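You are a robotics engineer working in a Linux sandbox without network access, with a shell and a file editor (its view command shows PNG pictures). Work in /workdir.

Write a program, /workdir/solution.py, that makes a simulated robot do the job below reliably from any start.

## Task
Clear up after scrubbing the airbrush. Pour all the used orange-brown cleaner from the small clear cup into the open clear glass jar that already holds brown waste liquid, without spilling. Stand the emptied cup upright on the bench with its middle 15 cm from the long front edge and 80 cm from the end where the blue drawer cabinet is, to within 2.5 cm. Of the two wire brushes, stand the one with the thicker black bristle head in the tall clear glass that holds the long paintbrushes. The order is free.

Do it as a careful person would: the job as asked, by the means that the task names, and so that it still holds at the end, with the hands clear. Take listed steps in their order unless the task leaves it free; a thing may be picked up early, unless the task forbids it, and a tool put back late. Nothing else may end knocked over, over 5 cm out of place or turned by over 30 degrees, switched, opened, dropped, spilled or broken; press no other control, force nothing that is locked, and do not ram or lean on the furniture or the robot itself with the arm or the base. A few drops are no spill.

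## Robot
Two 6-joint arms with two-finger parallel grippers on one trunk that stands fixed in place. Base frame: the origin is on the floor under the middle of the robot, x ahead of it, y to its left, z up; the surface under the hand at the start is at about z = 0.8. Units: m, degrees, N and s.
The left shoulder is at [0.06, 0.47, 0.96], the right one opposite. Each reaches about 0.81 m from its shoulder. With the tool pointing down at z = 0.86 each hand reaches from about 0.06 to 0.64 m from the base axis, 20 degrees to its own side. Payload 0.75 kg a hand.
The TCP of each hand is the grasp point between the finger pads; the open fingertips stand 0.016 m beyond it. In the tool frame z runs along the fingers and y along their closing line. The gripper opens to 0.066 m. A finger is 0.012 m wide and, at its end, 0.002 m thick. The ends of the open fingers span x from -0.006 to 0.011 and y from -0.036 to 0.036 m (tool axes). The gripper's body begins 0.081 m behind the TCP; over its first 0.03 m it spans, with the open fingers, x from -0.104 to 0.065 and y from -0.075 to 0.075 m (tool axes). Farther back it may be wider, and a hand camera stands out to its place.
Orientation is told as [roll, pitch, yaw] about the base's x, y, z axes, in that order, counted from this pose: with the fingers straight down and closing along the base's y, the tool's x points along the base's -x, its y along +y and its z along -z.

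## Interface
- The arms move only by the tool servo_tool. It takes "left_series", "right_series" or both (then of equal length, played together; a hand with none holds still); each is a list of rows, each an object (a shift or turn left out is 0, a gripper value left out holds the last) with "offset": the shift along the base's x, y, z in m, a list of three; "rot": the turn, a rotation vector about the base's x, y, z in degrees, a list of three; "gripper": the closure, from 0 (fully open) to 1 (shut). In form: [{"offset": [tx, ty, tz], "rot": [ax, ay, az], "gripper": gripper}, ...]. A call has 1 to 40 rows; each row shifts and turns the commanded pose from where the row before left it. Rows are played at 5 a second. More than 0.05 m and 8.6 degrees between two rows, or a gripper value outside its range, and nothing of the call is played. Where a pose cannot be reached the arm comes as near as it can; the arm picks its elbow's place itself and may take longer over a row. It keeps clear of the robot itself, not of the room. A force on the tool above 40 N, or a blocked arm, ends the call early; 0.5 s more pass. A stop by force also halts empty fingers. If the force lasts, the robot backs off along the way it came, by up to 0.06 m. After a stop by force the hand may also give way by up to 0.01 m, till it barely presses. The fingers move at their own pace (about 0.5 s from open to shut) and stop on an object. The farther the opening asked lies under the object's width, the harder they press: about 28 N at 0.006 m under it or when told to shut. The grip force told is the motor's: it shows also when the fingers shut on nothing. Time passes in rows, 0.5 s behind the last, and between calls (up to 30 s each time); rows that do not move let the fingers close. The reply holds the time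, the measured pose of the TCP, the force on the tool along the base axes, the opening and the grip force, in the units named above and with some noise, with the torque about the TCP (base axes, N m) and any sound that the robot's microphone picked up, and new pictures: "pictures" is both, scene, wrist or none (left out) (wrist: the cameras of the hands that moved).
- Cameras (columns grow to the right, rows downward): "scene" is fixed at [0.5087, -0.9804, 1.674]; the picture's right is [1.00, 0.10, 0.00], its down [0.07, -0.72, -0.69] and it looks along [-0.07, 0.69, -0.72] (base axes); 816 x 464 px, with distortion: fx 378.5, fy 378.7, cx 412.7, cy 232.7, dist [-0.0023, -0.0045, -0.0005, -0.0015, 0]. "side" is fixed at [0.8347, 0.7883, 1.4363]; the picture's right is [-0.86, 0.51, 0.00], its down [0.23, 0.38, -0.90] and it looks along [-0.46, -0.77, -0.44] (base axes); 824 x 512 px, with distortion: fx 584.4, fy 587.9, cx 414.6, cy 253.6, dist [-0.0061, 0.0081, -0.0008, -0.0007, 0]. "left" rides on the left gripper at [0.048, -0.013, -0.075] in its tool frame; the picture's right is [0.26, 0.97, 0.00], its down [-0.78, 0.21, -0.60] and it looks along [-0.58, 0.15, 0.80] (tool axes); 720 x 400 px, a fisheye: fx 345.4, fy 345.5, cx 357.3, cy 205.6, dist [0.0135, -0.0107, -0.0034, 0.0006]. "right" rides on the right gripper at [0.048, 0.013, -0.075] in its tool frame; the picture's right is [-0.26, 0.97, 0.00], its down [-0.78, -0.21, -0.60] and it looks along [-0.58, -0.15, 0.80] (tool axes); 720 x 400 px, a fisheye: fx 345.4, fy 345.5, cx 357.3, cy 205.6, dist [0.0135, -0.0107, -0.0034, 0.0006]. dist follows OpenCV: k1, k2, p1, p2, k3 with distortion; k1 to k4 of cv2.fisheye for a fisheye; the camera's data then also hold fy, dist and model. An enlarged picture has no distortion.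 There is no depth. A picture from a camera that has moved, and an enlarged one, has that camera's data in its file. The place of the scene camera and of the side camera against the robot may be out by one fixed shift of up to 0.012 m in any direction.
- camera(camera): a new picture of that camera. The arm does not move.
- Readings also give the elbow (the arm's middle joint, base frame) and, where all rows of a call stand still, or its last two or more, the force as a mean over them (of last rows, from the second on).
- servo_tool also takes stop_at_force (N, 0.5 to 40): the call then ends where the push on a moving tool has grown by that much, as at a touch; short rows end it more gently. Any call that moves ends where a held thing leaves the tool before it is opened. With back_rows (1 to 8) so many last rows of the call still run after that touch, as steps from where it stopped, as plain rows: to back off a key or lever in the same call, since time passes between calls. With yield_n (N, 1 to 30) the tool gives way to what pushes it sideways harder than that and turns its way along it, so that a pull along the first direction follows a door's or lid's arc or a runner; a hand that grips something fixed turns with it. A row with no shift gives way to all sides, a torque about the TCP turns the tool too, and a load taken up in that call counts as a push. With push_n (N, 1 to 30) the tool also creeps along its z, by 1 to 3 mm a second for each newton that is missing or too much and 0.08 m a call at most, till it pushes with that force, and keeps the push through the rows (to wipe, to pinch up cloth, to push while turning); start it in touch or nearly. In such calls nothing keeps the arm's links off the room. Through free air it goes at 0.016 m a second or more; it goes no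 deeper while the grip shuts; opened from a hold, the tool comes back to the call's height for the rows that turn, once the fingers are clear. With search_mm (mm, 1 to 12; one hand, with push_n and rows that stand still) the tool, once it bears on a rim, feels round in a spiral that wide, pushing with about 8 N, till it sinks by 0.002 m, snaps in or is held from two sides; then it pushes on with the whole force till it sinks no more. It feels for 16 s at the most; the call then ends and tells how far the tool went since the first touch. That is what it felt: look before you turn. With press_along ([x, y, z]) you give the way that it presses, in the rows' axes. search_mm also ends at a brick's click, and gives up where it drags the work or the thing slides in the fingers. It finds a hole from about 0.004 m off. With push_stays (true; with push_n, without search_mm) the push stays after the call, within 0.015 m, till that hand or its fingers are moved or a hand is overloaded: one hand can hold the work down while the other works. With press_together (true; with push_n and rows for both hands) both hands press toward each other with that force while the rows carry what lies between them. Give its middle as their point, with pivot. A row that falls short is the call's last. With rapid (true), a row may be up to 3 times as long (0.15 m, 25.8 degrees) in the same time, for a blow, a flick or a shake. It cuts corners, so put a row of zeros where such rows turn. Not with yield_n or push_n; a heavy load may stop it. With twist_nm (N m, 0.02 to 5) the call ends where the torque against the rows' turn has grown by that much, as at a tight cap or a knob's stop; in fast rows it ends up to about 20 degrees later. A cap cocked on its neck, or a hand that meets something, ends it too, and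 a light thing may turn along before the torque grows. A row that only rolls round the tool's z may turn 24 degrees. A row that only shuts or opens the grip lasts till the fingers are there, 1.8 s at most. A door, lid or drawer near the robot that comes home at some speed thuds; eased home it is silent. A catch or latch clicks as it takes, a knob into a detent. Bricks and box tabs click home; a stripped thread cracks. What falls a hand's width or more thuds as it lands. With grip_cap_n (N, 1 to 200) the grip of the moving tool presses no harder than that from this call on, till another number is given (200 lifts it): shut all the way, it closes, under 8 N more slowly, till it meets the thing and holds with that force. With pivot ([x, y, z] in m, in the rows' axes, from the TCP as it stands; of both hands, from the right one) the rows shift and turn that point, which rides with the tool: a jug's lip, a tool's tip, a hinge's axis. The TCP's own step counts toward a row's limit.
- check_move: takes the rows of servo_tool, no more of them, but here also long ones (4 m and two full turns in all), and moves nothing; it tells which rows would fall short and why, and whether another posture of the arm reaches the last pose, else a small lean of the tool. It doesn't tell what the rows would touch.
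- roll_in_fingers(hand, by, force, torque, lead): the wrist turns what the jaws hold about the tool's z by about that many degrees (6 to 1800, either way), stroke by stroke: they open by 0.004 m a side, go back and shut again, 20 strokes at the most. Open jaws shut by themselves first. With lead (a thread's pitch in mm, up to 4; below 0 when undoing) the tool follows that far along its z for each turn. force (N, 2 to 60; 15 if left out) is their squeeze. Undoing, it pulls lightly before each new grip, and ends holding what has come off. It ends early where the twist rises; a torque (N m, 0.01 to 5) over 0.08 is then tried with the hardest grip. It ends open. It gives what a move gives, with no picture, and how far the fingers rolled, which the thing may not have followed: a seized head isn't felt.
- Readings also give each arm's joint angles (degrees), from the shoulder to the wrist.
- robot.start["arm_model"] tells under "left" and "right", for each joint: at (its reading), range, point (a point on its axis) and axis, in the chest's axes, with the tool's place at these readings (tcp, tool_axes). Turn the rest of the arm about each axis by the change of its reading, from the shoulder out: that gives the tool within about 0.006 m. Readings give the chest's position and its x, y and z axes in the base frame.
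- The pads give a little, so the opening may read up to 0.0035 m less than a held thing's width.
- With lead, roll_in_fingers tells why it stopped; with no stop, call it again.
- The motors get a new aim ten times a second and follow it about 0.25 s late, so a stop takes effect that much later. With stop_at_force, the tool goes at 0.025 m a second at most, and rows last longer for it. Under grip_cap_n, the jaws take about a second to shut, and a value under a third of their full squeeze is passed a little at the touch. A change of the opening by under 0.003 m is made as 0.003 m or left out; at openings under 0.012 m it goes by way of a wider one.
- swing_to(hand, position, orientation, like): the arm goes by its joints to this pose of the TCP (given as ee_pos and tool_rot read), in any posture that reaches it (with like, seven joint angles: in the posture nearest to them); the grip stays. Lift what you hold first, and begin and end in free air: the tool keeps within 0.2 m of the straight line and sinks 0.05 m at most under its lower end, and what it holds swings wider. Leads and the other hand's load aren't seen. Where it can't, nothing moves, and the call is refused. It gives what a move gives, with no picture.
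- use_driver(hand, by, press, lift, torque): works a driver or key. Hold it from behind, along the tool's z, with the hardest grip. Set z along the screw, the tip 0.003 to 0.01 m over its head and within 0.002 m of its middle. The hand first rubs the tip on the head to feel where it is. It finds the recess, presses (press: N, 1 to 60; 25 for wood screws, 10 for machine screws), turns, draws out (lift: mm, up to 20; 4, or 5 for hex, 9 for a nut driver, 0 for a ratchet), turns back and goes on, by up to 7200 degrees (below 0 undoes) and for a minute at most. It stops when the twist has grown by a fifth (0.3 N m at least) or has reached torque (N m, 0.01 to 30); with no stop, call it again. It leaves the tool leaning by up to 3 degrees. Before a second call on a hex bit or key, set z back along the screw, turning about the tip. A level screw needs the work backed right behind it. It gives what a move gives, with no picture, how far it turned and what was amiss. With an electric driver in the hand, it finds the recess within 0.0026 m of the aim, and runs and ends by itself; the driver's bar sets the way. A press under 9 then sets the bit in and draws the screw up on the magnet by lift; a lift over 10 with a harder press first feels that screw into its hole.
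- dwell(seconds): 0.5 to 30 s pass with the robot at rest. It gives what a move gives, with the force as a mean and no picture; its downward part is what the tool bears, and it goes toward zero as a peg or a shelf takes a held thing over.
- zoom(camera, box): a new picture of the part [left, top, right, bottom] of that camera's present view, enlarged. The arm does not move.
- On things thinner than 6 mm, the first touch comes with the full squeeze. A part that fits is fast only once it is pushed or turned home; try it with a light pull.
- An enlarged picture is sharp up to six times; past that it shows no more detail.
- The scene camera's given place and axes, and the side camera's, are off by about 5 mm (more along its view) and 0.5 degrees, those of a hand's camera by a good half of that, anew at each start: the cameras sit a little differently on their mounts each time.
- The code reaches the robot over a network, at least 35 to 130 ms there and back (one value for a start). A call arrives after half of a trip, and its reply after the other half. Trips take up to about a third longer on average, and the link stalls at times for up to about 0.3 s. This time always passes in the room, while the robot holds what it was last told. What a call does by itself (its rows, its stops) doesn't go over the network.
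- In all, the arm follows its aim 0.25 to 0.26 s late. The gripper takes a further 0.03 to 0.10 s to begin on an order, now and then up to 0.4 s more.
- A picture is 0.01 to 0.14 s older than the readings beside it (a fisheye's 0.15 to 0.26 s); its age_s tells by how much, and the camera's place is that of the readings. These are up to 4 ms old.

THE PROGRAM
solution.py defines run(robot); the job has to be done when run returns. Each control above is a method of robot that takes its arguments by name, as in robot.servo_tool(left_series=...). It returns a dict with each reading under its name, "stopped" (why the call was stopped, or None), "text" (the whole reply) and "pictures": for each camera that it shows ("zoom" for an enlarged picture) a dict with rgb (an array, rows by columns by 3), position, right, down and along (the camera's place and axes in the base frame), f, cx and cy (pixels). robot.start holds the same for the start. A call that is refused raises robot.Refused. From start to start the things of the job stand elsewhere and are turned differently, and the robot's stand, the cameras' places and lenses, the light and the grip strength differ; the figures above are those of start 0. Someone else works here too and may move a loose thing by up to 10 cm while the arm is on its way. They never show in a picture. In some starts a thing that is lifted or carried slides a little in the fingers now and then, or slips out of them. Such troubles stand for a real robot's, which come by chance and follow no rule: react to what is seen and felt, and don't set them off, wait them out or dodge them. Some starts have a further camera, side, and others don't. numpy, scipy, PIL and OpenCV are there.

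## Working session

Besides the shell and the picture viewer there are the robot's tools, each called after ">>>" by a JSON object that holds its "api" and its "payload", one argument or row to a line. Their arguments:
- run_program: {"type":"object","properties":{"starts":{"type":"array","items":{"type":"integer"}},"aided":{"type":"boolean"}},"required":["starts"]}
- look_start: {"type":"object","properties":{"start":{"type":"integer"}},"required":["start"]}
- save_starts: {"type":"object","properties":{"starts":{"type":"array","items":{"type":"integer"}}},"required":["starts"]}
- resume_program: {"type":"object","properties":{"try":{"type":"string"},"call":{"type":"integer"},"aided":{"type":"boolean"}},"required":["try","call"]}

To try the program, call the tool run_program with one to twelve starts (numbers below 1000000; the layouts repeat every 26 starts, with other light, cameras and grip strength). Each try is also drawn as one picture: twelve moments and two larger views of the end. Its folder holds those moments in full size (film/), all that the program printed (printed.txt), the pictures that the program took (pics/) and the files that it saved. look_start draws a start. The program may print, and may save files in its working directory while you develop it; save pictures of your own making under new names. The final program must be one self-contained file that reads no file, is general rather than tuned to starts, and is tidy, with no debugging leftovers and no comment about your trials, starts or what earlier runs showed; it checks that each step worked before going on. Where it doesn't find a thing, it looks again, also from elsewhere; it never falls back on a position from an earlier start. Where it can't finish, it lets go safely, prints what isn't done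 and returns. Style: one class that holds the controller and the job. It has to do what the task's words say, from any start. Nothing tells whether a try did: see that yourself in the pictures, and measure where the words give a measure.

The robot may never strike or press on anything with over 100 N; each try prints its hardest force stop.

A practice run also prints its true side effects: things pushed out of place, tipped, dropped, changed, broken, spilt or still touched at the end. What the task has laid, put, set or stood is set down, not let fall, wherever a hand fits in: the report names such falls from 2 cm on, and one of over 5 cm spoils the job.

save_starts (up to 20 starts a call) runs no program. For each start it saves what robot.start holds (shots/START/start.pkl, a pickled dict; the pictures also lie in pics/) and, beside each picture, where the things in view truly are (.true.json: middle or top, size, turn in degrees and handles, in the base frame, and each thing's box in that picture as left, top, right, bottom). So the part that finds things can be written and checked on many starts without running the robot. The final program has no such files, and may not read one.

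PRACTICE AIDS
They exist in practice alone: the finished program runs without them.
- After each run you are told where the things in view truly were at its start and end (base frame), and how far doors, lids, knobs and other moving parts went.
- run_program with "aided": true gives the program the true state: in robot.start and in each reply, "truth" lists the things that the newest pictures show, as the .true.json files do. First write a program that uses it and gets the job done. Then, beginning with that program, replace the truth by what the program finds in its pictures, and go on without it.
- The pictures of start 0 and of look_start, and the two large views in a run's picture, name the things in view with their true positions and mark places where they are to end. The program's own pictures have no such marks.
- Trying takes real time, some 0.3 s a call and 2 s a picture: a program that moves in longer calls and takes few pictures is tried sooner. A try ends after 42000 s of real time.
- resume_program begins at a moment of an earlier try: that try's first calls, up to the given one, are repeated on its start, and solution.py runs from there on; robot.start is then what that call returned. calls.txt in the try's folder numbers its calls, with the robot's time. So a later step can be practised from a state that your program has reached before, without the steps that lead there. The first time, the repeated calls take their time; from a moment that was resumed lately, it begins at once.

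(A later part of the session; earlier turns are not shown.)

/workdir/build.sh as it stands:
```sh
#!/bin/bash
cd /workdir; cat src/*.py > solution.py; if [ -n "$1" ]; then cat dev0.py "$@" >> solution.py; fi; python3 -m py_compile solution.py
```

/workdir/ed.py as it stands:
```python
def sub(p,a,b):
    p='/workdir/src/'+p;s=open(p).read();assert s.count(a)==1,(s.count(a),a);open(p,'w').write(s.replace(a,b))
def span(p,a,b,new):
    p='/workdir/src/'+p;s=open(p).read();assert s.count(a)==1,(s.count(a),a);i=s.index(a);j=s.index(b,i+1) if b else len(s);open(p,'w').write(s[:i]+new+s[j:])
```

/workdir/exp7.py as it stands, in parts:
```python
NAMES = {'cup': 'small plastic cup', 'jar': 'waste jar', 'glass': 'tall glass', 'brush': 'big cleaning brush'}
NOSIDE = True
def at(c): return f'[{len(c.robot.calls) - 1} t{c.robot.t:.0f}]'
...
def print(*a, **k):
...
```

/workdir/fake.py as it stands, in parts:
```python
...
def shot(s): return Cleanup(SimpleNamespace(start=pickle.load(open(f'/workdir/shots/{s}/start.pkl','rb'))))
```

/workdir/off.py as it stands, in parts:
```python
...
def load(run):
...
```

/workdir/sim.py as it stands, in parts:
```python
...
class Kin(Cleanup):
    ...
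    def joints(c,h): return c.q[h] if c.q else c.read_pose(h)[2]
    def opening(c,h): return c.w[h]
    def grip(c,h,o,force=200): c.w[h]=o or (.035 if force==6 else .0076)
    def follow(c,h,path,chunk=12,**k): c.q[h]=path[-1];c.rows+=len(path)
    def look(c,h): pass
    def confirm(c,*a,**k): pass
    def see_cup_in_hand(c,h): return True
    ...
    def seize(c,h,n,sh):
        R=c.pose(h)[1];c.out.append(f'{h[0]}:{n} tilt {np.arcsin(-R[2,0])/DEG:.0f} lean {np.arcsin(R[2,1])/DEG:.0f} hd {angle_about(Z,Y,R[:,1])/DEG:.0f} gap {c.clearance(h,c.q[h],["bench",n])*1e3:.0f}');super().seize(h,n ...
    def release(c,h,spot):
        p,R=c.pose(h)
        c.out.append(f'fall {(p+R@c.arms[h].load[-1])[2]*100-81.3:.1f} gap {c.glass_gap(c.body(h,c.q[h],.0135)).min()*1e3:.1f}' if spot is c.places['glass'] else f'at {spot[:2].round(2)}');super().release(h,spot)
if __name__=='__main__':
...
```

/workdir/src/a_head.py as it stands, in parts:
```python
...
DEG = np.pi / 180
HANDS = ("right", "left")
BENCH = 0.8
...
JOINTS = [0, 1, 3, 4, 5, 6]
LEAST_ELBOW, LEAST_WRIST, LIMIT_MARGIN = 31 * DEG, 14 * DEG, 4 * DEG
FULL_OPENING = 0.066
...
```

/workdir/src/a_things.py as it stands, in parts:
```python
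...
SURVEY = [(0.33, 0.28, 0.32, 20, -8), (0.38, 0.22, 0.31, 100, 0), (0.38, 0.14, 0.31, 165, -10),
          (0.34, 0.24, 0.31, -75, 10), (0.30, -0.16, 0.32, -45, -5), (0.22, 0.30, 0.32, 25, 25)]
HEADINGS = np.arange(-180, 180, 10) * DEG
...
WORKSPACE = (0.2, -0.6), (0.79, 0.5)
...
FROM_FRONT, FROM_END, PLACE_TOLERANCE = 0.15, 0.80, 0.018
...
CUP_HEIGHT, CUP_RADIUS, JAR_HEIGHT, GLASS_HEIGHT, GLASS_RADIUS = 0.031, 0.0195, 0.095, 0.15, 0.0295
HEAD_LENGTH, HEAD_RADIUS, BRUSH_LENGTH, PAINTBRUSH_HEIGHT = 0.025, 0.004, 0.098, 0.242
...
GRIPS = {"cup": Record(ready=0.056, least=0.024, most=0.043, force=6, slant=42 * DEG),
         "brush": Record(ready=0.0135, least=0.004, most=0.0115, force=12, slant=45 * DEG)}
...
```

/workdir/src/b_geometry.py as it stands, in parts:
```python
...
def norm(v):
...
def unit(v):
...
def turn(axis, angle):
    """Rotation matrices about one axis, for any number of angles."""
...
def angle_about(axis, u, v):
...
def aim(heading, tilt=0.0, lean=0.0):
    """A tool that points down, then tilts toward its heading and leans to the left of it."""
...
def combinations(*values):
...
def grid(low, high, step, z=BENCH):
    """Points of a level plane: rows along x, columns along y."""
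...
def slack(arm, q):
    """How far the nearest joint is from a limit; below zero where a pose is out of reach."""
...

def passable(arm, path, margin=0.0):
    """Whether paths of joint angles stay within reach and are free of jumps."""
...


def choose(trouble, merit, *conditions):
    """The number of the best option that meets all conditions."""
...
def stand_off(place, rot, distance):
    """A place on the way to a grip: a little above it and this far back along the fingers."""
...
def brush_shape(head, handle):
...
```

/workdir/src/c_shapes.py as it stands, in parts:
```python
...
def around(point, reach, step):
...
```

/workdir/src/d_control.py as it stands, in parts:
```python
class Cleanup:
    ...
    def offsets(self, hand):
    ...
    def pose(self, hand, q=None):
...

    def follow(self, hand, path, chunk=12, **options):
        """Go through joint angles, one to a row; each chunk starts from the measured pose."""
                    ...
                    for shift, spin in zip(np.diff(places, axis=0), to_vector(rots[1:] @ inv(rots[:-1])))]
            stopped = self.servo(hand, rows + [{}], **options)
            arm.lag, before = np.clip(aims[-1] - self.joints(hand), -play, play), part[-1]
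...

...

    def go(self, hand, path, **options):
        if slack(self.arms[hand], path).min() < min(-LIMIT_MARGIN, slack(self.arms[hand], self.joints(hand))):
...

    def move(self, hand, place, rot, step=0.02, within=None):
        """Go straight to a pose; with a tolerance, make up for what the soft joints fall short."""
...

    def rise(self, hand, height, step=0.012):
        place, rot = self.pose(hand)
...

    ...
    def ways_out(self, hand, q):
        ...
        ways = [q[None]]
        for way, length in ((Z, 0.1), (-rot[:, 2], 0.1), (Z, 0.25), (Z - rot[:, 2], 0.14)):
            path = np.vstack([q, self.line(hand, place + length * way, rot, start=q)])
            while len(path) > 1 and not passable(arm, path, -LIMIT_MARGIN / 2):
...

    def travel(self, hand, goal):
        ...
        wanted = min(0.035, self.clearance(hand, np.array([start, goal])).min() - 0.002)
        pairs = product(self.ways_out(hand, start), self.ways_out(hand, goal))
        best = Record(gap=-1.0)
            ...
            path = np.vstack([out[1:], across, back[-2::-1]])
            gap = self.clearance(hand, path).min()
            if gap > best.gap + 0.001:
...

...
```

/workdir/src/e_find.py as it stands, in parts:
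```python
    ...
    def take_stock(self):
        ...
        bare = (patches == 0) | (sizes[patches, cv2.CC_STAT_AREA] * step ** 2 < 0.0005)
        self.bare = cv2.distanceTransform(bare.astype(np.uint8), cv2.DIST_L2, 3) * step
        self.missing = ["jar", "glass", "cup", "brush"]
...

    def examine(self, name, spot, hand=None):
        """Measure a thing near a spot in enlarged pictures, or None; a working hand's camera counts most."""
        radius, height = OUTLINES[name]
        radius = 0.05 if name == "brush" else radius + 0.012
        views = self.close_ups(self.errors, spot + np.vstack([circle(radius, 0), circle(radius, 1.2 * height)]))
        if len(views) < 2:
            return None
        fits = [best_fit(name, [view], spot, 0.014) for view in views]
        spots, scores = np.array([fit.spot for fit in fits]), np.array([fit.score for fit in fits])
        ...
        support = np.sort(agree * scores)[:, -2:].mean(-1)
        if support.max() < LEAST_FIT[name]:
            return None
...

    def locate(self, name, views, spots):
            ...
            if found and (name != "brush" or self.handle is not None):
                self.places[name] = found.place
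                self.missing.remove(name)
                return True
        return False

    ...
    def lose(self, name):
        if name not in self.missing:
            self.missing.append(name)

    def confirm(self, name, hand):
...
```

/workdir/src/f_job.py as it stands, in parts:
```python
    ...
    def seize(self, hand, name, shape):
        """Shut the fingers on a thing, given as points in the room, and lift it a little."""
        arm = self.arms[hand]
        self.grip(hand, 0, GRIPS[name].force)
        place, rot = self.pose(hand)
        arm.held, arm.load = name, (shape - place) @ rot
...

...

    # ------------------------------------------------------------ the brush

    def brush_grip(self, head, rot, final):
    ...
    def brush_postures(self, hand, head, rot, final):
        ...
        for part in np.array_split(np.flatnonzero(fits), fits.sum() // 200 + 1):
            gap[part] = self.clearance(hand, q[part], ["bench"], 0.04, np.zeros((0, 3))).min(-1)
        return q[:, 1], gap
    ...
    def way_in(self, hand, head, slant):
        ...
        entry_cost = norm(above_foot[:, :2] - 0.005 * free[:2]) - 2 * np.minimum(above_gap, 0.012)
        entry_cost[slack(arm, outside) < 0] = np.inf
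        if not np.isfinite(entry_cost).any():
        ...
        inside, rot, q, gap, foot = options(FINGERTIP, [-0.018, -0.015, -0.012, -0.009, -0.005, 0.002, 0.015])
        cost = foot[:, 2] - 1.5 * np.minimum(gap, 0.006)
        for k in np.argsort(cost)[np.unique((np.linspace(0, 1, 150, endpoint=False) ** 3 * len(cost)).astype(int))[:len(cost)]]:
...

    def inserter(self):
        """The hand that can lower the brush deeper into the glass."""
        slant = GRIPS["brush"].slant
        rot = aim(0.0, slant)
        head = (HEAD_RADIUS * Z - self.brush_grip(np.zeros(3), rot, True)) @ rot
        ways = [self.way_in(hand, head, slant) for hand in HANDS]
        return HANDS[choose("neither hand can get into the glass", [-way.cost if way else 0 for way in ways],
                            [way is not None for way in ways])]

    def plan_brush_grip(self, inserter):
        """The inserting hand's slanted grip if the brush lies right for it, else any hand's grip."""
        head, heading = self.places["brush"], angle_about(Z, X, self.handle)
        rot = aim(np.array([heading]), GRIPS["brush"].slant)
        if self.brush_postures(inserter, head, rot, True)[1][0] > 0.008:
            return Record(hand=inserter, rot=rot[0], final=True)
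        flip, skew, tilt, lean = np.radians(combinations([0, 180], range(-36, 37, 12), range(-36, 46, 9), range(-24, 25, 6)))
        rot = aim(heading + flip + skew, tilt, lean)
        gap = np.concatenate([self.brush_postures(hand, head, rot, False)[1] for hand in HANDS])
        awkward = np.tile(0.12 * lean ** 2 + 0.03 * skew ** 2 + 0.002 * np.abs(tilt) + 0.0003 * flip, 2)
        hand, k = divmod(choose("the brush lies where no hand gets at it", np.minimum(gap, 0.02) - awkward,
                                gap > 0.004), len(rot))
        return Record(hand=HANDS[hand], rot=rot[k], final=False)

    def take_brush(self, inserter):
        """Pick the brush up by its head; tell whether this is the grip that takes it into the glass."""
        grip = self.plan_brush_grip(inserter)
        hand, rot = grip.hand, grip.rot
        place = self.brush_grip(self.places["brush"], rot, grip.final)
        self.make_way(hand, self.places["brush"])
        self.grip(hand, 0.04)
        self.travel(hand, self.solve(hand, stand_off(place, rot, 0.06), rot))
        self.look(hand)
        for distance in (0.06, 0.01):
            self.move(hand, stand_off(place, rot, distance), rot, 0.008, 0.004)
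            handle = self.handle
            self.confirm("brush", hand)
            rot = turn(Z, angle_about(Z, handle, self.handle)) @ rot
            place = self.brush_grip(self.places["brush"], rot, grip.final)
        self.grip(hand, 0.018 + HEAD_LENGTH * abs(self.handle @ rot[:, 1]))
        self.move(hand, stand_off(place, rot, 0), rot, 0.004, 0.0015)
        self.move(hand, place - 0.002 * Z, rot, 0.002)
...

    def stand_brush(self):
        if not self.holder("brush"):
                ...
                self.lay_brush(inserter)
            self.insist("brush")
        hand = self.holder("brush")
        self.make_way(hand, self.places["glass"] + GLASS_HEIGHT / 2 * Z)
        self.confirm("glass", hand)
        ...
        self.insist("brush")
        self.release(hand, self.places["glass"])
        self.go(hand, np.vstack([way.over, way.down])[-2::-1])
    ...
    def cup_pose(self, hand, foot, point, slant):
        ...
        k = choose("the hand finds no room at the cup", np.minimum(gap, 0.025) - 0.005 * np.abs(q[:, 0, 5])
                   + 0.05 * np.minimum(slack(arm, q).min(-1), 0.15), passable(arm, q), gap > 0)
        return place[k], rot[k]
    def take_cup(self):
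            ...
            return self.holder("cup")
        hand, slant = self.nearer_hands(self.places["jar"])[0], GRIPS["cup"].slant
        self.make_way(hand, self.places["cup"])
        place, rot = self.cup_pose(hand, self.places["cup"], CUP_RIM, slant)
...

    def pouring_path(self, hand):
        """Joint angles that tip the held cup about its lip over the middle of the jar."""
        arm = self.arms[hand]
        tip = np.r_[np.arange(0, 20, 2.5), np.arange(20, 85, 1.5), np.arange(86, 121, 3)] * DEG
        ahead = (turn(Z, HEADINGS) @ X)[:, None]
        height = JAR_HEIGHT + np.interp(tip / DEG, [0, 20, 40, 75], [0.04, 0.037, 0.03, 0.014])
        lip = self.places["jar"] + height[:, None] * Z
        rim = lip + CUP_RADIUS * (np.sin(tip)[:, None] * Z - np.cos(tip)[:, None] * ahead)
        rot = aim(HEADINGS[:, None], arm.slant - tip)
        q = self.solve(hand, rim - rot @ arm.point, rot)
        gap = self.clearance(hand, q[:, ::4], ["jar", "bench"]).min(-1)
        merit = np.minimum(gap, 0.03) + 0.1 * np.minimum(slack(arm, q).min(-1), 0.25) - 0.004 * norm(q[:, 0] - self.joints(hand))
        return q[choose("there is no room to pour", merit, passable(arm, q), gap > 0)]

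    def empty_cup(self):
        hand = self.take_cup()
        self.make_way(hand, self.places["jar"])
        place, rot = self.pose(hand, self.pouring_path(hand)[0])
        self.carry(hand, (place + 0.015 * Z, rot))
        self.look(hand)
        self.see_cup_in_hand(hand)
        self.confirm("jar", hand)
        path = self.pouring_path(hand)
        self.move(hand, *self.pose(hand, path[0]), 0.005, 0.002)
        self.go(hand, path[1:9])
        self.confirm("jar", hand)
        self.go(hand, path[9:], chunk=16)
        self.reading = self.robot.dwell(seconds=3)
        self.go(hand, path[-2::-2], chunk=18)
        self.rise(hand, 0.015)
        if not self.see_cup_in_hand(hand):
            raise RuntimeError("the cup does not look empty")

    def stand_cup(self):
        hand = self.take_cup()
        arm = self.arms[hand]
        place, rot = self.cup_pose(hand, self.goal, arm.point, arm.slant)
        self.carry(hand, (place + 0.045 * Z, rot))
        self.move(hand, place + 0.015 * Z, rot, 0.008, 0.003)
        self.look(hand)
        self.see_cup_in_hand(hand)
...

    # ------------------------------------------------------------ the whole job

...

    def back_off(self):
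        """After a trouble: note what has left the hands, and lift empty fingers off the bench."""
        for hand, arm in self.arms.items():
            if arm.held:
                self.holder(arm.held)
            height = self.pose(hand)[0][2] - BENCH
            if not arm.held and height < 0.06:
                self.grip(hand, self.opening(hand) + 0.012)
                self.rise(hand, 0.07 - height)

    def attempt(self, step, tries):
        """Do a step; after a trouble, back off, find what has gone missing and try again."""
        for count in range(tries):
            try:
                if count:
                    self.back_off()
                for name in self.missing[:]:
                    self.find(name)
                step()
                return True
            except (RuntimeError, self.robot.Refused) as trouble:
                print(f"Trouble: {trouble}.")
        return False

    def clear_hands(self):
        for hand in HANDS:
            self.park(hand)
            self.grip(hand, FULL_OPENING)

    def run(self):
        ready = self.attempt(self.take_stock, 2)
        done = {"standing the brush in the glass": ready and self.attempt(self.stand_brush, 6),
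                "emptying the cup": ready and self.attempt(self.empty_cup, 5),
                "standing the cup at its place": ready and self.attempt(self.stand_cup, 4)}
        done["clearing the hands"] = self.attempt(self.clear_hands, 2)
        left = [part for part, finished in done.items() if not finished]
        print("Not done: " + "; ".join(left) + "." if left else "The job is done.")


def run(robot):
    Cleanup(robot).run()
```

View /workdir/v/a.png

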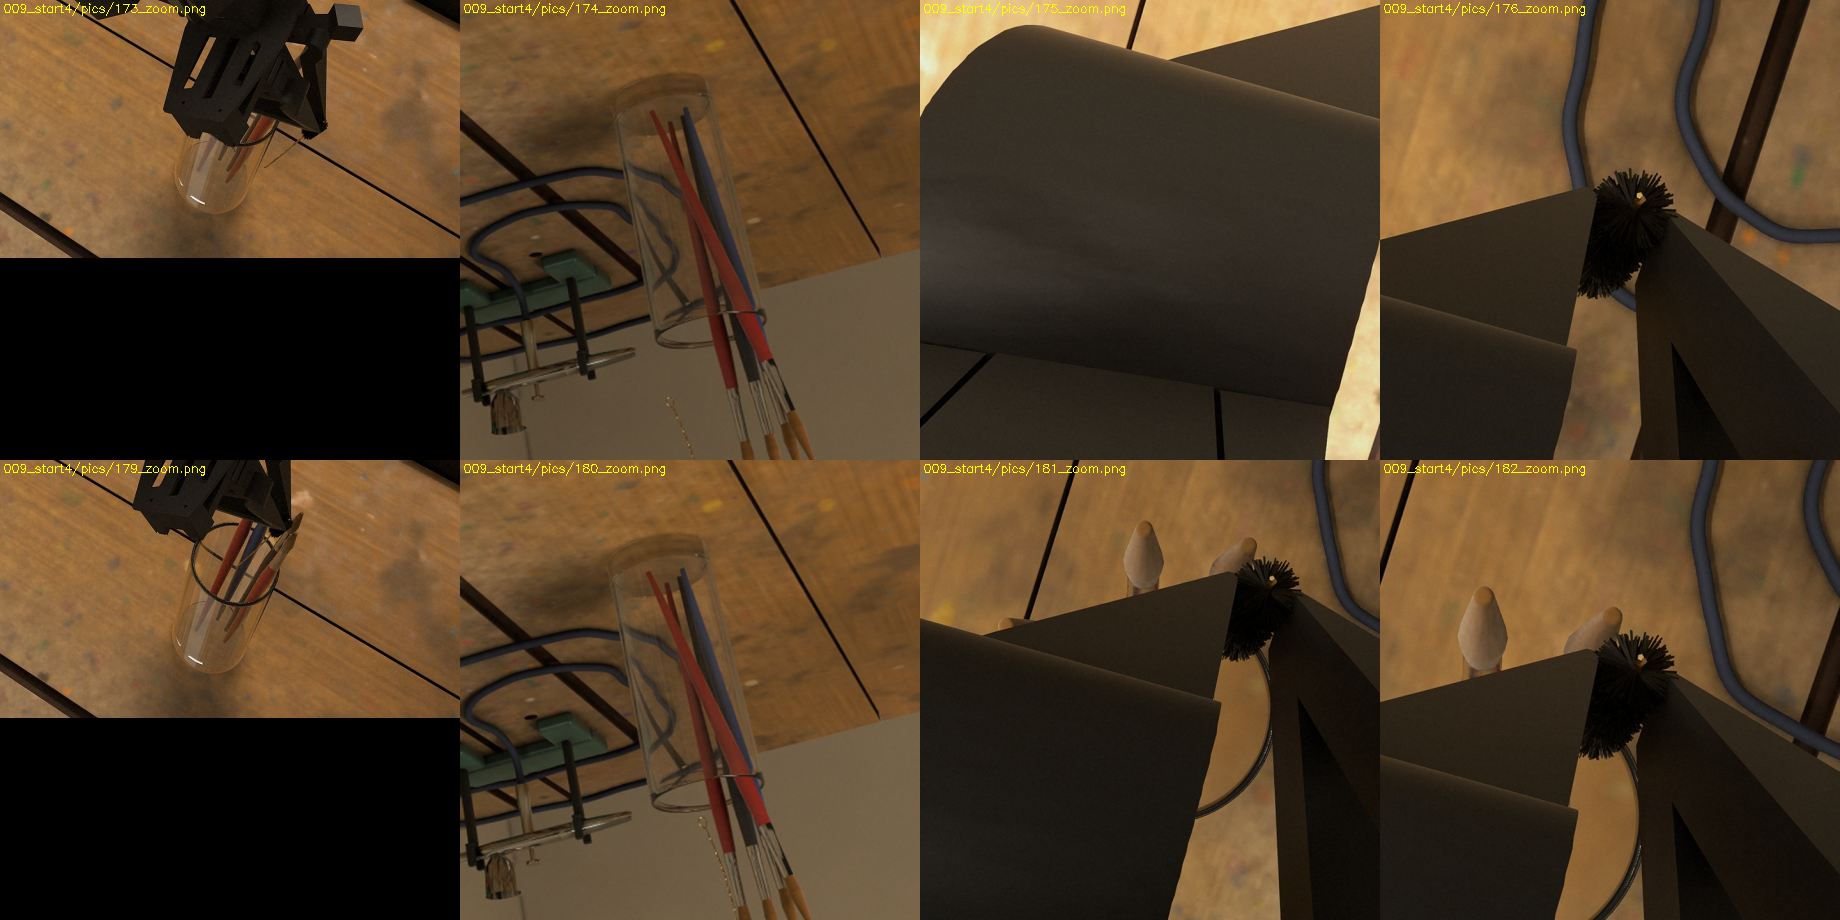

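```bash
cd /workdir && grep -h "examine glass \(left\|right\)" runs/009_start*/log.txt | cut -d: -f2 | head -24; python3 - <<'EOF'
from ed import *
sub('a_head.py','''LEAST_ELBOW, LEAST_WRIST, LIMIT_MARGIN = 31 * DEG, 14 * DEG, 4 * DEG''','''LEAST_ELBOW, EASY_ELBOW, LEAST_WRIST, LIMIT_MARGIN = 31 * DEG, 58 * DEG, 14 * DEG, 4 * DEG''')
sub('b_geometry.py','''def passable(''','''def strain(q):
    """How far the elbow is stretched into the range where friction makes the arm unsteady."""
    return np.maximum(EASY_ELBOW - q[..., 2], 0)


def passable(''')
span('d_control.py','    def go(self','    def move(','''    def go(self, hand, path, chunk=12):
        """Follow a path to its end; friction can read as a force on a stretched arm, which then goes on."""
        if slack(self.arms[hand], path).min() < min(-LIMIT_MARGIN, slack(self.arms[hand], self.joints(hand))):
            raise RuntimeError(f"the {hand} arm cannot reach that far")
        for _ in range(3):
            stopped = self.follow(hand, path, chunk)
            if not stopped:
                return
            if "force" not in stopped or not strain(self.joints(hand)):
                break
            path = path[norm(path - self.joints(hand)).argmin():]
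        raise RuntimeError(f"the {hand} arm {stopped}")

''')
sub('d_control.py','def follow(self, hand, path, chunk=12, **options):','def follow(self, hand, path, chunk):')
sub('d_control.py','rows + [{}], **options)','rows + [{}])')
sub('d_control.py','''    def rise(self''','''    def settle(self, hand, place, rot):
        """Come down gently to a pose at which the fingers, or what they hold, touch the bench."""
        for _ in range(2):
            self.move(hand, place - 0.0015 * Z, rot, 0.002)
            if self.pose(hand)[0][2] < place[2] + 0.0015:
                break

    def rise(self''')
sub('e_find.py','''        self.bare = cv2''','''        bare &= self.plane[..., :2] @ normals[0] > offsets[0]
        self.bare = cv2''')
sub('e_find.py','''        """Measure a thing near a spot in enlarged pictures, or None; a working hand's camera counts most."""''','''        """Measure a thing near a spot in enlarged pictures, or None; a working hand's camera counts most.

        A missing thing has to show in two pictures; for one that is expected there, one clear picture will do.
        """''')
sub('e_find.py','''        if len(views) < 2:
            return None
        fits''','''        if len(views) < 1 + (name in self.missing):
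            return None
        fits''')
sub('e_find.py','''        if support.max() < LEAST''','''        if name not in self.missing:
            support = np.maximum(support, 0.8 * scores)
        if support.max() < LEAST''')
f='f_job.py'
sub(f,'''q[part], ["bench"], 0.04''','''q[part], ["bench", "brush"], 0.04''')
sub(f,'''        entry_cost[slack(arm, outside) < 0] = np.inf''','''        entry_cost += np.where(slack(arm, outside) > 0, 0.04 * strain(outside) + 0.04 * strain(above_q), np.inf)''')
sub(f,'''1.5 * np.minimum(gap, 0.006)''','''1.5 * np.minimum(gap, 0.006) + 0.03 * strain(q)''')
span(f,'    def inserter(self)','    def stand_brush','''    def inserter(self):
        """The hand that can lower the brush deeper into the glass; one that holds it ready keeps it if it can."""
        slant = GRIPS["brush"].slant
        rot = aim(0.0, slant)
        head = (HEAD_RADIUS * Z - self.brush_grip(np.zeros(3), rot, True)) @ rot
        ways = {hand: self.way_in(hand, head, slant) for hand in HANDS}
        merit = [0.02 * self.brush_ready(hand) - way.cost if way else 0 for hand, way in ways.items()]
        return HANDS[choose("neither hand can get into the glass", merit, [way is not None for way in ways.values()])]

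    def brush_ready(self, hand):
        """Whether a hand holds the brush in the slanted grip that takes it into the glass."""
        return self.holder("brush") == hand and self.arms[hand].slant is not None

    def plan_brush_grip(self, inserter):
        """The inserting hand's slanted grip if the brush lies right for it, else any hand's grip."""
        head, heading = self.places["brush"], angle_about(Z, X, self.handle)
        rot = aim(np.array([heading]), GRIPS["brush"].slant)
        if self.brush_postures(inserter, head, rot, True)[1][0] > 0.008:
            return Record(hand=inserter, rot=rot[0], final=True)
        flip, skew, tilt, lean = np.radians(combinations([0, 180], range(-36, 37, 12), range(-36, 46, 9), range(-24, 25, 6)))
        rot = aim(heading + flip + skew, tilt, lean)
        q, gap = map(np.concatenate, zip(*[self.brush_postures(hand, head, rot, False) for hand in HANDS]))
        awkward = np.tile(0.12 * lean ** 2 + 0.03 * skew ** 2 + 0.002 * np.abs(tilt) + 0.0003 * flip, 2) + 0.05 * strain(q)
        hand, k = divmod(choose("the brush lies where no hand gets at it", np.minimum(gap, 0.02) - awkward,
                                gap > 0.004), len(rot))
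        return Record(hand=HANDS[hand], rot=rot[k], final=False)

    def take_brush(self, inserter):
        """Pick the lying brush up by its head."""
        grip = self.plan_brush_grip(inserter)
        hand, rot, arm = grip.hand, grip.rot, self.arms[grip.hand]
        place = self.brush_grip(self.places["brush"], rot, grip.final)
        self.make_way(hand, self.places["brush"])
        self.grip(hand, 0.04)
        self.travel(hand, self.solve(hand, stand_off(place, rot, 0.06), rot))
        self.look(hand)
        for distance in (0.06, 0.01):
            self.move(hand, stand_off(place, rot, distance), rot, 0.008, 0.005)
            handle = self.handle
            self.confirm("brush", hand)
            rot = turn(Z, angle_about(Z, handle, self.handle)) @ rot
            place = self.brush_grip(self.places["brush"], rot, grip.final)
        self.grip(hand, 0.018 + HEAD_LENGTH * abs(self.handle @ rot[:, 1]))
        self.move(hand, stand_off(place, rot, 0), rot, 0.004, 0.002)
        self.settle(hand, place, rot)
        head, handle = self.places["brush"] + HEAD_RADIUS * Z, unit(np.cross(Z, rot[:, 1]))
        arm.point, arm.slant = (head - place) @ rot, GRIPS["brush"].slant if grip.final else None
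        self.seize(hand, "brush", brush_shape(head, handle * np.sign(handle @ self.handle)))

    def lay_brush(self, inserter):
        """Lay the held brush on bare wood, turned so that the inserting hand can take it at a slant."""
        hand = self.holder("brush")
        arm, (here, rot) = self.arms[hand], self.pose(hand)
        spots = self.free_spots(here)
        spot, heading = combinations(np.arange(len(spots)), HEADINGS[::2])
        head, handle = spots[spot], turn(Z, heading) @ X
        rots = turn(Z, heading - angle_about(Z, X, rot @ (arm.load[-1] - arm.load[0]))) @ rot
        q, gap = self.brush_postures(hand, head, rots, False)
        slanted, slanted_gap = self.brush_postures(inserter, head, aim(heading, GRIPS["brush"].slant), True)
        ease = np.clip(np.minimum(slack(arm, q), slack(self.arms[inserter], slanted)), 0, 0.3) - strain(q) - strain(slanted)
        merit = (np.minimum(gap, 0.02) + 2 * np.clip(slanted_gap, -0.02, 0.02) + 0.05 * ease
                 + 0.2 * np.minimum(self.elbow_room(head), 0.07) - 0.02 * norm(head - here) - 0.002 * norm(q - self.joints(hand)))
        k = choose("there is no room to lay the brush down", merit, gap > 0.008, self.elbow_room(head + 0.08 * handle) > 0.02)
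        place = self.pose(hand, q[k])[0]
        self.travel(hand, self.solve(hand, place + 0.045 * Z, rots[k]))
        self.move(hand, place + 0.012 * Z, rots[k], 0.008, 0.003)
        self.settle(hand, place + 0.002 * Z, rots[k])
        self.release(hand, head[k])
        self.handle = handle[k]
        self.rise(hand, 0.06)
        self.grip(hand, FULL_OPENING)
        self.confirm("brush", hand)

''')
span(f,'    def stand_brush','        self.make_way(hand, self.places["glass"]','''    def fetch_brush(self):
        """Take the brush, and lay it anew if need be, till the inserting hand holds it ready; return that hand."""
        inserter = self.inserter()
        for _ in range(6):
            if self.brush_ready(inserter):
                return inserter
            if self.holder("brush"):
                self.lay_brush(inserter)
            else:
                self.take_brush(inserter)
        raise RuntimeError("the brush could not be turned for the glass")

    def stand_brush(self):
        hand = self.fetch_brush()
''')
sub(f,'''    # ------------------------------------------------------------ the brush
''','''    def free_spots(self, near):
        """Spots of bare wood with room around them, the nearest first."""
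        spots = grid(*WORKSPACE, 0.03).reshape(-1, 3)
        spots = spots[self.elbow_room(spots) > 0.04]
        return spots[np.argsort(norm(spots - near))[:160]]

    # ------------------------------------------------------------ the brush
''')
sub(f,'''+ 0.05 * np.minimum(slack(arm, q).min(-1), 0.15), passable''','''+ 0.05 * np.minimum(slack(arm, q).min(-1), 0.15) - 0.03 * strain(q[:, 0]), passable''')
span(f,'    def pouring_path','    # ------------------------------------------------------------ the whole','''    def pouring_path(self, hand):
        """Joint angles that tip the held cup about its lip, which comes down to the jar's mouth."""
        arm = self.arms[hand]
        tip = np.arange(0, 120, 7) * DEG
        ahead = (turn(Z, HEADINGS) @ X)[:, None]
        height = JAR_HEIGHT + np.interp(tip / DEG, [0, 50, 90], [0.04, 0.02, 0.003])
        lip = self.places["jar"] + height[:, None] * Z + 0.005 * ahead
        rim = lip + CUP_RADIUS * (np.sin(tip)[:, None] * Z - np.cos(tip)[:, None] * ahead)
        rot = aim(HEADINGS[:, None], arm.slant - tip)
        q = self.solve(hand, rim - rot @ arm.point, rot)
        gap = self.clearance(hand, q, ["jar", "bench"]).min(-1)
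        merit = (np.minimum(gap, 0.03) + 0.1 * np.minimum(slack(arm, q).min(-1), 0.25) - 0.05 * strain(q).max(-1)
                 - 0.004 * norm(q[:, 0] - self.joints(hand)) - 0.05 * np.abs(np.diff(q, axis=1)).max((1, 2)))
        return q[choose("there is no room to pour", merit, passable(arm, q), gap > 0)]

    def empty_cup(self):
        """Pour in one brisk turn, since a dribble scatters drops, and let the cup drain."""
        hand = self.take_cup()
        self.make_way(hand, self.places["jar"])
        self.confirm("jar", hand)
        place, rot = self.pose(hand, self.pouring_path(hand)[0])
        self.carry(hand, (place + 0.015 * Z, rot))
        self.look(hand)
        self.see_cup_in_hand(hand)
        self.confirm("jar", hand)
        self.move(hand, *self.pose(hand, self.pouring_path(hand)[2]), 0.005, 0.003)
        self.confirm("jar", hand)
        path = self.pouring_path(hand)
        self.move(hand, *self.pose(hand, path[2]), 0.005, 0.002)
        self.go(hand, path[3:], chunk=18)
        self.reading = self.robot.dwell(seconds=3)
        self.go(hand, path[-2::-1], chunk=18)
        self.rise(hand, 0.015)
        if not self.see_cup_in_hand(hand):
            raise RuntimeError("the cup does not look empty")

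    def set_cup_down(self, hand, spot):
        arm = self.arms[hand]
        place, rot = self.cup_pose(hand, spot, arm.point, arm.slant)
        self.carry(hand, (place + 0.045 * Z, rot))
        self.move(hand, place + 0.015 * Z, rot, 0.008, 0.003)
        self.look(hand)
        self.see_cup_in_hand(hand)
        rot = aim(angle_about(Z, Y, rot[:, 1]), arm.slant)
        place = spot + CUP_HEIGHT * Z - rot @ arm.point
        self.move(hand, place + 0.008 * Z, rot, 0.004, 0.002)
        self.settle(hand, place + 0.001 * Z, rot)
        self.release(hand, spot)
        self.rise(hand, 0.06, 0.008)
        self.grip(hand, FULL_OPENING)

    def stand_cup(self):
        hand = self.take_cup()
        spots = around(self.goal, PLACE_TOLERANCE / 2, 0.003)
        self.set_cup_down(hand, spots[np.argmax(np.minimum(self.elbow_room(spots), 0.03) - 0.5 * norm(spots - self.goal))])
        self.watch(hand, self.goal, self.goal - 0.1 * X)
        self.look(hand)
        self.confirm("cup", hand)
        if norm(self.places["cup"] - self.goal) > PLACE_TOLERANCE:
            raise RuntimeError("the cup stands beside its place")

''')
span(f,'    def back_off','def run(robot)','''    def back_off(self):
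        """After a trouble: note what has left the hands, and lift empty fingers off the bench."""
        self.reading = self.robot.dwell(seconds=1.5)
        for hand, arm in self.arms.items():
            if arm.held:
                self.holder(arm.held)
            height = self.pose(hand)[0][2] - BENCH
            if not arm.held and height < 0.06:
                self.grip(hand, self.opening(hand) + 0.012)
                self.rise(hand, 0.07 - height)

    def attempt(self, step, tries, needs=()):
        """Do a step; after a trouble, back off, find what it needs and has gone missing, and try again."""
        for count in range(tries):
            try:
                if count:
                    self.back_off()
                for name in needs:
                    if name in self.missing:
                        self.find(name)
                step()
                return True
            except (RuntimeError, self.robot.Refused) as trouble:
                print(f"Trouble: {trouble}.")
        return False

    def put_down(self):
        """Set down on bare wood whatever an unfinished step has left in a hand."""
        if self.holder("brush"):
            self.lay_brush(self.holder("brush"))
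        hand = self.holder("cup")
        if hand:
            spots = self.free_spots(self.arms[hand].points[1] + 0.35 * X)
            self.set_cup_down(hand, spots[choose("there is no room for the cup", 0, self.elbow_room(spots) > 0.07)])

    def clear_hands(self):
        self.put_down()
        for hand in HANDS:
            self.park(hand)
            self.grip(hand, FULL_OPENING)

    def run(self):
        steps = [("standing the brush in the glass", self.stand_brush, 6, ["glass", "brush"]),
                 ("freeing the hands for the cup", self.put_down, 2, []),
                 ("emptying the cup", self.empty_cup, 5, ["jar", "cup"]),
                 ("standing the cup at its place", self.stand_cup, 4, ["cup"])]
        ready = self.attempt(self.take_stock, 2)
        left = [part for part, *plan in steps if not (ready and self.attempt(*plan))]
        if not self.attempt(self.clear_hands, 3):
            left.append("clearing the hands")
        print("Not done: " + "; ".join(left) + "." if left else "The job is done.")


''')
sub(f,'''        hand, slant = self.nearer_hands(self.places["jar"])[0], GRIPS["cup"].slant
''','''        self.put_down()
        hand, slant = self.nearer_hands(self.places.get("jar", self.goal))[0], GRIPS["cup"].slant
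''')
sub(f,'''                 ("freeing the hands for the cup", self.put_down, 2, []),
''','')
sub(f,'''        arm = self.arms[hand]
        self.grip(hand, GRIPS[arm.held].ready''','''        arm = self.arms[hand]
        self.insist(arm.held)
        self.grip(hand, GRIPS[arm.held].ready''')
sub(f,'''        self.insist("brush")
        self.release(hand, self.places["glass"])''','''        self.release(hand, self.places["glass"])''')
s=open('sim.py').read()
s=s.replace("c.q[h]=path[-1];c.rows+=len(path)","c.q[h]=path[-1];c.rows+=len(path);c.el=min(getattr(c,'el',999),path[:,2].min()/DEG)")
s=s.replace("""*1e3:.0f}');super().seize""","""*1e3:.0f} e{c.el:.0f}');c.el=999;super().seize""").replace(""";super().release(h,spot)""",""";c.out[-1]+=f' e{c.el:.0f}';c.el=999;super().release(h,spot)""")
open('sim.py','w').write(s)
EOF
(python3 sim.py 0 0 1 2 3 4 5 6 7 8 9 10 11 12 > v/s1.txt 2>&1 & python3 sim.py 0 13 14 15 16 17 18 19 20 21 22 23 24 25 > v/s2.txt 2>&1; wait); cat v/s1.txt v/s2.txt | sed 's/tilt /t/g;s/lean /l/g;s/hd /h/g;s/gap /g/g;s/brush/b/g'
```

```text
 sc [ 0. -4.] 0.65 | ri [-1.  2.] 0.13 | le [ 3. -5.] 0.58
 sc [ 1. -4.] 0.64 | ri [  5. -12.] 0.12 | le [ 3. -4.] 0.59
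 sc [ 0. -4.] 0.65 | ri [-2.  4.] 0.16 | le [ 3. -5.] 0.59
 sc [-9.  3.] 0.58 | ri [-7. 10.] 0.23
 sc [-8.  4.] 0.22 | ri [-6.  9.] 0.45 | le [-6.  1.] 0.22
 sc [-9.  2.] 0.59 | ri [-9.  7.] 0.46 | le [-6. -2.] 0.55
 sc [-2. 10.] 0.27 | ri [-9.  7.] 0.47 | le [-10.   3.] 0.21
 sc [-9.  2.] 0.38 | ri [-9.  8.] 0.46 | le [-6.  3.] 0.25
 sc [-5.  3.] 0.57 | ri [-6.  8.] 0.23
 sc [-4.  2.] 0.35 | ri [-6. 11.] 0.45 | le [-21.  11.] 0.47
 sc [-4.  2.] 0.54 | ri [-5. 10.] 0.48 | le [-7.  2.] 0.23
 sc [ 3. -4.] 0.68 | ri [4. 2.] 0.44
 sc [ 3. -5.] 0.54 | ri [3. 1.] 0.43 | le [ 2. -8.] 0.34
 sc [ 3. -5.] 0.55 | ri [4. 1.] 0.44 | le [ 4. -6.] 0.43
 sc [-1. -1.] 0.54 | ri [-0.  9.] 0.36
 sc [-1. -1.] 0.55 | ri [-0. 10.] 0.44 | le [-1. -1.] 0.27
 sc [-1. -1.] 0.54 | ri [-1. 10.] 0.46 | le [-18.  14.] 0.16
 sc [0. 2.] 0.72 | ri [1. 5.] 0.13
 sc [0. 2.] 0.51 | ri [1. 6.] 0.50 | le [-1. -0.] 0.27
 sc [1. 2.] 0.70 | ri [1. 6.] 0.53 | le [3. 0.] 0.11
 sc [3. 3.] 0.72 | ri [2. 8.] 0.47
 sc [2. 3.] 0.71 | ri [3. 8.] 0.51 | le [3. 2.] 0.41
 sc [2. 3.] 0.71 | ri [3. 9.] 0.48 | le [1. 1.] 0.21
0 r:b t-9 l-6 h-180 g21 e67 | at [ 0.38 -0.09] e65 | r:b t45 l0 h140 g26 e58 | fall 4.5 g3.6 e61 | r:cup t42 l0 h30 g9 e60 | at [ 0.39 -0.15] e57 459 5s
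1 r:b t-27 l0 h180 g31 e52 | at [ 0.38 -0.09] e53 | l:b t45 l0 h-20 g26 e49 | fall 4.7 g4.6 e59 | r:cup t42 l0 h30 g9 e47 | at [ 0.39 -0.1 ] e46 564 6s
2 r:b t-9 l-12 h168 g21 e28 | at [ 0.32 -0.03] e55 | r:b t45 l0 h120 g25 e78 | fall 4.5 g4.0 e62 | r:cup t42 l0 h30 g9 e47 | at [ 0.39 -0.1 ] e41 511 5s
3 r:b t-27 l0 h180 g52 e33 | at [0.38 0.03] e57 | l:b t45 l-0 h-140 g26 e49 | fall 4.6 g4.5 e39 | r:cup t42 l0 h30 g9 e44 | at [ 0.39 -0.1 ] e45 533 5s
4 r:b t-18 l0 h180 g64 e50 | at [0.29 0.  ] e61 | l:b t45 l0 h-140 g26 e49 | fall 5.6 g4.9 e33 | r:cup t42 l0 h30 g9 e51 | at [ 0.34 -0.1 ] e66 514 5s
5 r:b t-27 l0 h180 g52 e48 | at [0.35 0.  ] e57 | l:b t45 l-0 h-100 g26 e72 | fall 4.7 g4.3 e36 | r:cup t42 l0 h30 g9 e47 | at [ 0.39 -0.1 ] e45 635 7s
6 r:b t-36 l0 h180 g29 e66 | at [ 0.38 -0.12] e61 | r:b t45 l0 h120 g26 e33 | fall 5.1 g4.4 e49 | r:cup t42 l0 h30 g9 e47 | at [ 0.39 -0.1 ] e45 483 4s
7 r:b t-27 l0 h180 g52 e34 | at [0.38 0.03] e57 | l:b t45 l-0 h-140 g26 e49 | fall 4.6 g4.2 e58 | r:cup t42 l0 h30 g9 e47 | at [ 0.39 -0.1 ] e45 514 6s
8 r:b t0 l0 h-180 g69 e23 | at [ 0.35 -0.03] e62 | l:b t45 l0 h0 g25 e49 | fall 4.5 g4.0 e46 | r:cup t42 l-0 h10 g9 e53 | at [ 0.34 -0.15] e62 602 5s
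9 r:b t-27 l0 h180 g44 e26 | at [ 0.38 -0.09] e52 | l:b t45 l0 h-20 g25 e49 | fall 4.6 g4.4 e66 | r:cup t42 l0 h30 g9 e47 | at [ 0.39 -0.1 ] e45 542 6s
10 r:b t-9 l0 h180 g70 e35 | at [ 0.38 -0.06] e58 | l:b t45 l0 h-20 g25 e51 | fall 4.5 g4.1 e54 | r:cup t42 l0 h30 g9 e54 | at [ 0.39 -0.15] e56 605 5s
11 r:b t0 l0 h180 g56 e59 | at [ 0.35 -0.03] e62 | l:b t45 l0 h0 g26 e65 | fall 4.7 g4.6 e72 | r:cup t42 l-0 h10 g9 e72 | at [ 0.34 -0.15] e59 583 6s
12 r:b t-27 l0 h180 g52 e32 | at [ 0.38 -0.09] e52 | l:b t45 l0 h-20 g25 e49 | fall 4.6 g4.3 e58 | r:cup t42 l0 h30 g9 e47 | at [ 0.39 -0.1 ] e45 576 6s
MB 288.72
13 r:b t0 l-6 h-180 g20 e51 | at [ 0.35 -0.06] e49 | l:b t45 l0 h-20 g25 e54 | fall 4.6 g4.5 e73 | r:cup t42 l0 h30 g9 e67 | at [ 0.34 -0.1 ] e65 564 7s
14 r:b t-27 l0 h180 g52 e44 | at [ 0.38 -0.09] e52 | l:b t45 l0 h-20 g25 e49 | fall 4.5 g4.2 e58 | r:cup t42 l0 h30 g9 e47 | at [ 0.39 -0.1 ] e45 568 6s
15 r:b t-18 l0 h180 g64 e23 | at [ 0.38 -0.06] e47 | l:b t45 l0 h-20 g25 e51 | fall 4.6 g4.4 e77 | r:cup t42 l0 h30 g9 e67 | at [ 0.34 -0.1 ] e66 541 6s
16 l:b t45 l0 h12 g10 e37 | at [0.32 0.18] e64 | l:b t45 l-0 h-140 g25 e80 | fall 4.7 g4.4 e88 | r:cup t42 l0 h30 g9 e67 | at [ 0.34 -0.1 ] e66 497 7s
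17 r:b t-9 l0 h180 g70 e30 | at [ 0.38 -0.06] e58 | l:b t45 l0 h-20 g25 e51 | fall 4.6 g4.2 e76 | r:cup t42 l0 h30 g9 e60 | at [ 0.39 -0.15] e59 583 6s
18 r:b t-27 l0 h180 g52 e59 | at [ 0.38 -0.06] e57 | l:b t45 l-0 h-100 g25 e48 | fall 5.2 g4.9 e40 | r:cup t42 l0 h30 g9 e47 | at [ 0.39 -0.1 ] e45 590 4s
19 r:b t45 l-0 h12 g23 e71 | at [ 0.32 -0.39] e93 | r:b t45 l-0 h120 g26 e95 | fall 4.6 g4.3 e59 | r:cup t42 l-0 h10 g9 e59 | at [ 0.34 -0.15] e65 504 6s
20 r:b t45 l6 h12 g15 e23 | at [ 0.26 -0.15] e102 | l:b t45 l-0 h-100 g25 e49 | fall 4.5 g4.2 e33 | r:cup t42 l-0 h10 g9 e57 | at [ 0.34 -0.15] e67 580 5s
21 r:b t0 l-18 h168 g29 e59 | at [ 0.38 -0.12] e30 | l:b t45 l0 h-40 g25 e45 | fall 4.6 g4.4 e68 | r:cup t42 l0 h30 g9 e47 | at [ 0.39 -0.1 ] e46 574 6s
22 r:b t-27 l0 h180 g52 e30 | at [ 0.38 -0.09] e53 | l:b t45 l0 h-20 g25 e49 | fall 4.5 g4.0 e56 | r:cup t42 l0 h30 g9 e47 | at [ 0.39 -0.1 ] e46 551 5s
23 r:b t-27 l0 h180 g52 e48 | at [ 0.38 -0.06] e41 | l:b t45 l0 h-20 g25 e38 | fall 4.5 g4.2 e49 | r:cup t42 l0 h30 g9 e47 | at [ 0.39 -0.1 ] e45 587 7s
24 r:b t-27 l0 h180 g29 e59 | at [ 0.38 -0.09] e52 | r:b t45 l-0 h-20 g25 e62 | fall 5.0 g4.4 e47 | r:cup t42 l0 h30 g9 e47 | at [ 0.39 -0.1 ] e46 485 4s
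25 r:b t-27 l0 h180 g52 e59 | at [ 0.38 -0.09] e52 | l:b t45 l0 h-20 g25 e49 | fall 4.5 g4.1 e58 | r:cup t42 l0 h30 g9 e47 | at [ 0.39 -0.1 ] e46 541 5s
MB 288.816
```

```bash
cd /workdir && python3 - <<'EOF'
from ed import *
sub('d_control.py','''        for way, length in ((Z, 0.1), (-rot[:, 2], 0.1), (Z, 0.25), (Z - rot[:, 2], 0.14)):
            path = np.vstack([q, self.line(hand, place + length * way, rot, start=q)])''','''        inward = unit((arm.points[1] - place) * [1, 1, 0])
        for way in (0.1 * Z, -0.1 * rot[:, 2], 0.25 * Z, 0.14 * (Z - rot[:, 2]), 0.2 * Z + 0.07 * inward):
            path = np.vstack([q, self.line(hand, place + way, rot, start=q)])''')
span('d_control.py','''        pairs = product(self.ways_out(hand, start)''','''            gap = self.clearance(hand, path).min()''','''        paths = [np.vstack([out[1:], self.sweep(hand, out[-1], back[-1], 0.03, 6 * DEG), back[-2::-1]])
                 for out, back in product(self.ways_out(hand, start), self.ways_out(hand, goal))]
        best = Record(gap=-1.0)
        for path in sorted(paths, key=lambda path: len(path) + 300 * strain(path).max() ** 2):
''')
sub('e_find.py','''        views = self.close_ups(self.errors, spot + np.vstack''','''        cameras = self.fixed + [hand for hand, arm in self.arms.items() if arm.held != "brush"]
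        views = self.close_ups(cameras, spot + np.vstack''')
sub('e_find.py','''        self.places[name] = found.place
        if name == "brush":
            wire''','''        if len(found.views) > 1 or found.views[0].camera == hand:
            self.places[name] = found.place
        if name == "brush":
            wire''')
EOF
sed -i 's/^NOSIDE = True/NOSIDE = False/' exp7.py
(python3 sim.py 0 2 3 4 6 8 9 12 > v/s1.txt 2>&1 & python3 sim.py 0 15 16 17 20 21 22 23 > v/s2.txt 2>&1; wait); cat v/s1.txt v/s2.txt | sed 's/tilt /t/g;s/lean /l/g;s/hd /h/g;s/gap /g/g;s/brush/b/g'; python3 - <<'EOF'
from fake import *
c=shot(0)
for ahead, aside, height, heading, tilt in SURVEY:
    sh=c.arms['right'].points[1];print((c.solve('right',np.r_[sh[:2]+[ahead,aside],BENCH+height],aim(heading*DEG,tilt*DEG))/DEG).round())
EOF
./build.sh exp7.py
```

```text
2 r:b t-9 l-12 h168 g21 e34 | at [ 0.32 -0.03] e55 | r:b t45 l0 h120 g25 e78 | fall 4.5 g4.0 e62 | r:cup t42 l0 h30 g9 e47 | at [ 0.39 -0.1 ] e41 515 6s
3 r:b t-27 l0 h180 g52 e38 | at [0.38 0.03] e57 | l:b t45 l-0 h-140 g26 e49 | fall 4.6 g4.5 e56 | r:cup t42 l0 h30 g9 e47 | at [ 0.39 -0.1 ] e45 525 5s
4 r:b t-18 l0 h180 g64 e50 | at [0.29 0.  ] e61 | l:b t45 l0 h-140 g26 e75 | fall 5.6 g4.9 e51 | r:cup t42 l0 h30 g9 e51 | at [ 0.34 -0.1 ] e66 505 6s
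6 r:b t-36 l0 h180 g29 e66 | at [ 0.38 -0.12] e61 | r:b t45 l0 h120 g26 e58 | fall 5.1 g4.4 e49 | r:cup t42 l0 h30 g9 e47 | at [ 0.39 -0.1 ] e45 474 5s
8 r:b t0 l0 h-180 g69 e30 | at [ 0.35 -0.03] e62 | l:b t45 l0 h0 g25 e65 | fall 4.5 g4.0 e53 | r:cup t42 l-0 h10 g9 e53 | at [ 0.34 -0.15] e62 597 6s
9 r:b t-27 l0 h180 g44 e32 | at [ 0.38 -0.09] e57 | l:b t45 l0 h-20 g25 e59 | fall 4.6 g4.4 e66 | r:cup t42 l0 h30 g9 e47 | at [ 0.39 -0.1 ] e45 551 6s
12 r:b t-27 l0 h180 g52 e38 | at [ 0.38 -0.09] e57 | l:b t45 l0 h-20 g25 e49 | fall 4.6 g4.3 e58 | r:cup t42 l0 h30 g9 e47 | at [ 0.39 -0.1 ] e45 581 7s
MB 287.332
15 r:b t-18 l0 h180 g64 e32 | at [ 0.38 -0.06] e56 | l:b t45 l0 h-20 g25 e59 | fall 4.6 g4.4 e77 | r:cup t42 l0 h30 g9 e67 | at [ 0.34 -0.1 ] e66 539 7s
16 l:b t45 l0 h12 g10 e66 | at [0.32 0.18] e64 | l:b t45 l-0 h-140 g25 e80 | fall 4.7 g4.4 e81 | r:cup t42 l0 h30 g9 e67 | at [ 0.34 -0.1 ] e66 495 7s
17 r:b t-9 l0 h180 g70 e35 | at [ 0.38 -0.06] e58 | l:b t45 l0 h-20 g25 e63 | fall 4.6 g4.2 e70 | r:cup t42 l0 h30 g9 e60 | at [ 0.39 -0.15] e59 596 7s
20 r:b t45 l6 h12 g15 e30 | at [ 0.26 -0.15] e102 | l:b t45 l-0 h-100 g25 e49 | fall 4.5 g4.2 e49 | r:cup t42 l-0 h10 g9 e57 | at [ 0.34 -0.15] e67 569 6s
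21 r:b t0 l-18 h168 g29 e59 | at [ 0.38 -0.12] e55 | l:b t45 l0 h-40 g25 e61 | fall 4.6 g4.4 e68 | r:cup t42 l0 h30 g9 e47 | at [ 0.39 -0.1 ] e46 565 6s
22 r:b t-27 l0 h180 g52 e36 | at [ 0.38 -0.09] e57 | l:b t45 l0 h-20 g25 e49 | fall 4.5 g4.0 e56 | r:cup t42 l0 h30 g9 e47 | at [ 0.39 -0.1 ] e46 554 5s
23 r:b t-27 l0 h180 g52 e51 | at [ 0.38 -0.06] e54 | l:b t45 l0 h-20 g25 e53 | fall 4.5 g4.2 e49 | r:cup t42 l0 h30 g9 e47 | at [ 0.39 -0.1 ] e45 593 7s
MB 283.604
[ 39.  25.  44.   3. 119.  20.]
[ 30.  18.  55.   0. 106. -70.]
[  23.    4.   76.   -6.   92. -142.]
[ 40.  16.  60. -10. 108. 112.]
[-29.   1.  78.   1. 106.  16.]
[ 61. -11.  94. -15.  77.  37.]
```

>>> {"api": "run_program", "payload": {
  "starts": [27,34,42,11,12,14,15,17,18,19,21,22]
}}

```text
start 27: the simulator could not run this start; take another

start 34: the simulator could not run this start; take another

start 42: the simulator could not run this start; take another

start 11: the simulator could not run this start; take another

start 12: the simulator could not run this start; take another

start 14: the simulator could not run this start; take another

start 15: the simulator could not run this start; take another

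start 17: the simulator could not run this start; take another

start 18: the simulator could not run this start; take another

start 19: the simulator could not run this start; take another

start 21: the simulator could not run this start; take another

start 22: the simulator could not run this start; take another
```

```bash
cd /workdir; ls runs | tail -14; ls runs/013_start27 2>/dev/null; tail -5 runs/013_start27/log.txt 2>/dev/null; free -m
```

```text
011_start8
012_start8
013_start11
013_start12
013_start14
013_start15
013_start17
013_start18
013_start19
013_start21
013_start22
013_start27
013_start34
013_start42
log.txt
pics
printed.txt
solution.py
               total        used        free      shared  buff/cache   available
Mem:            3984         354        3667          13         172        3629
Swap:              0           0           0
```

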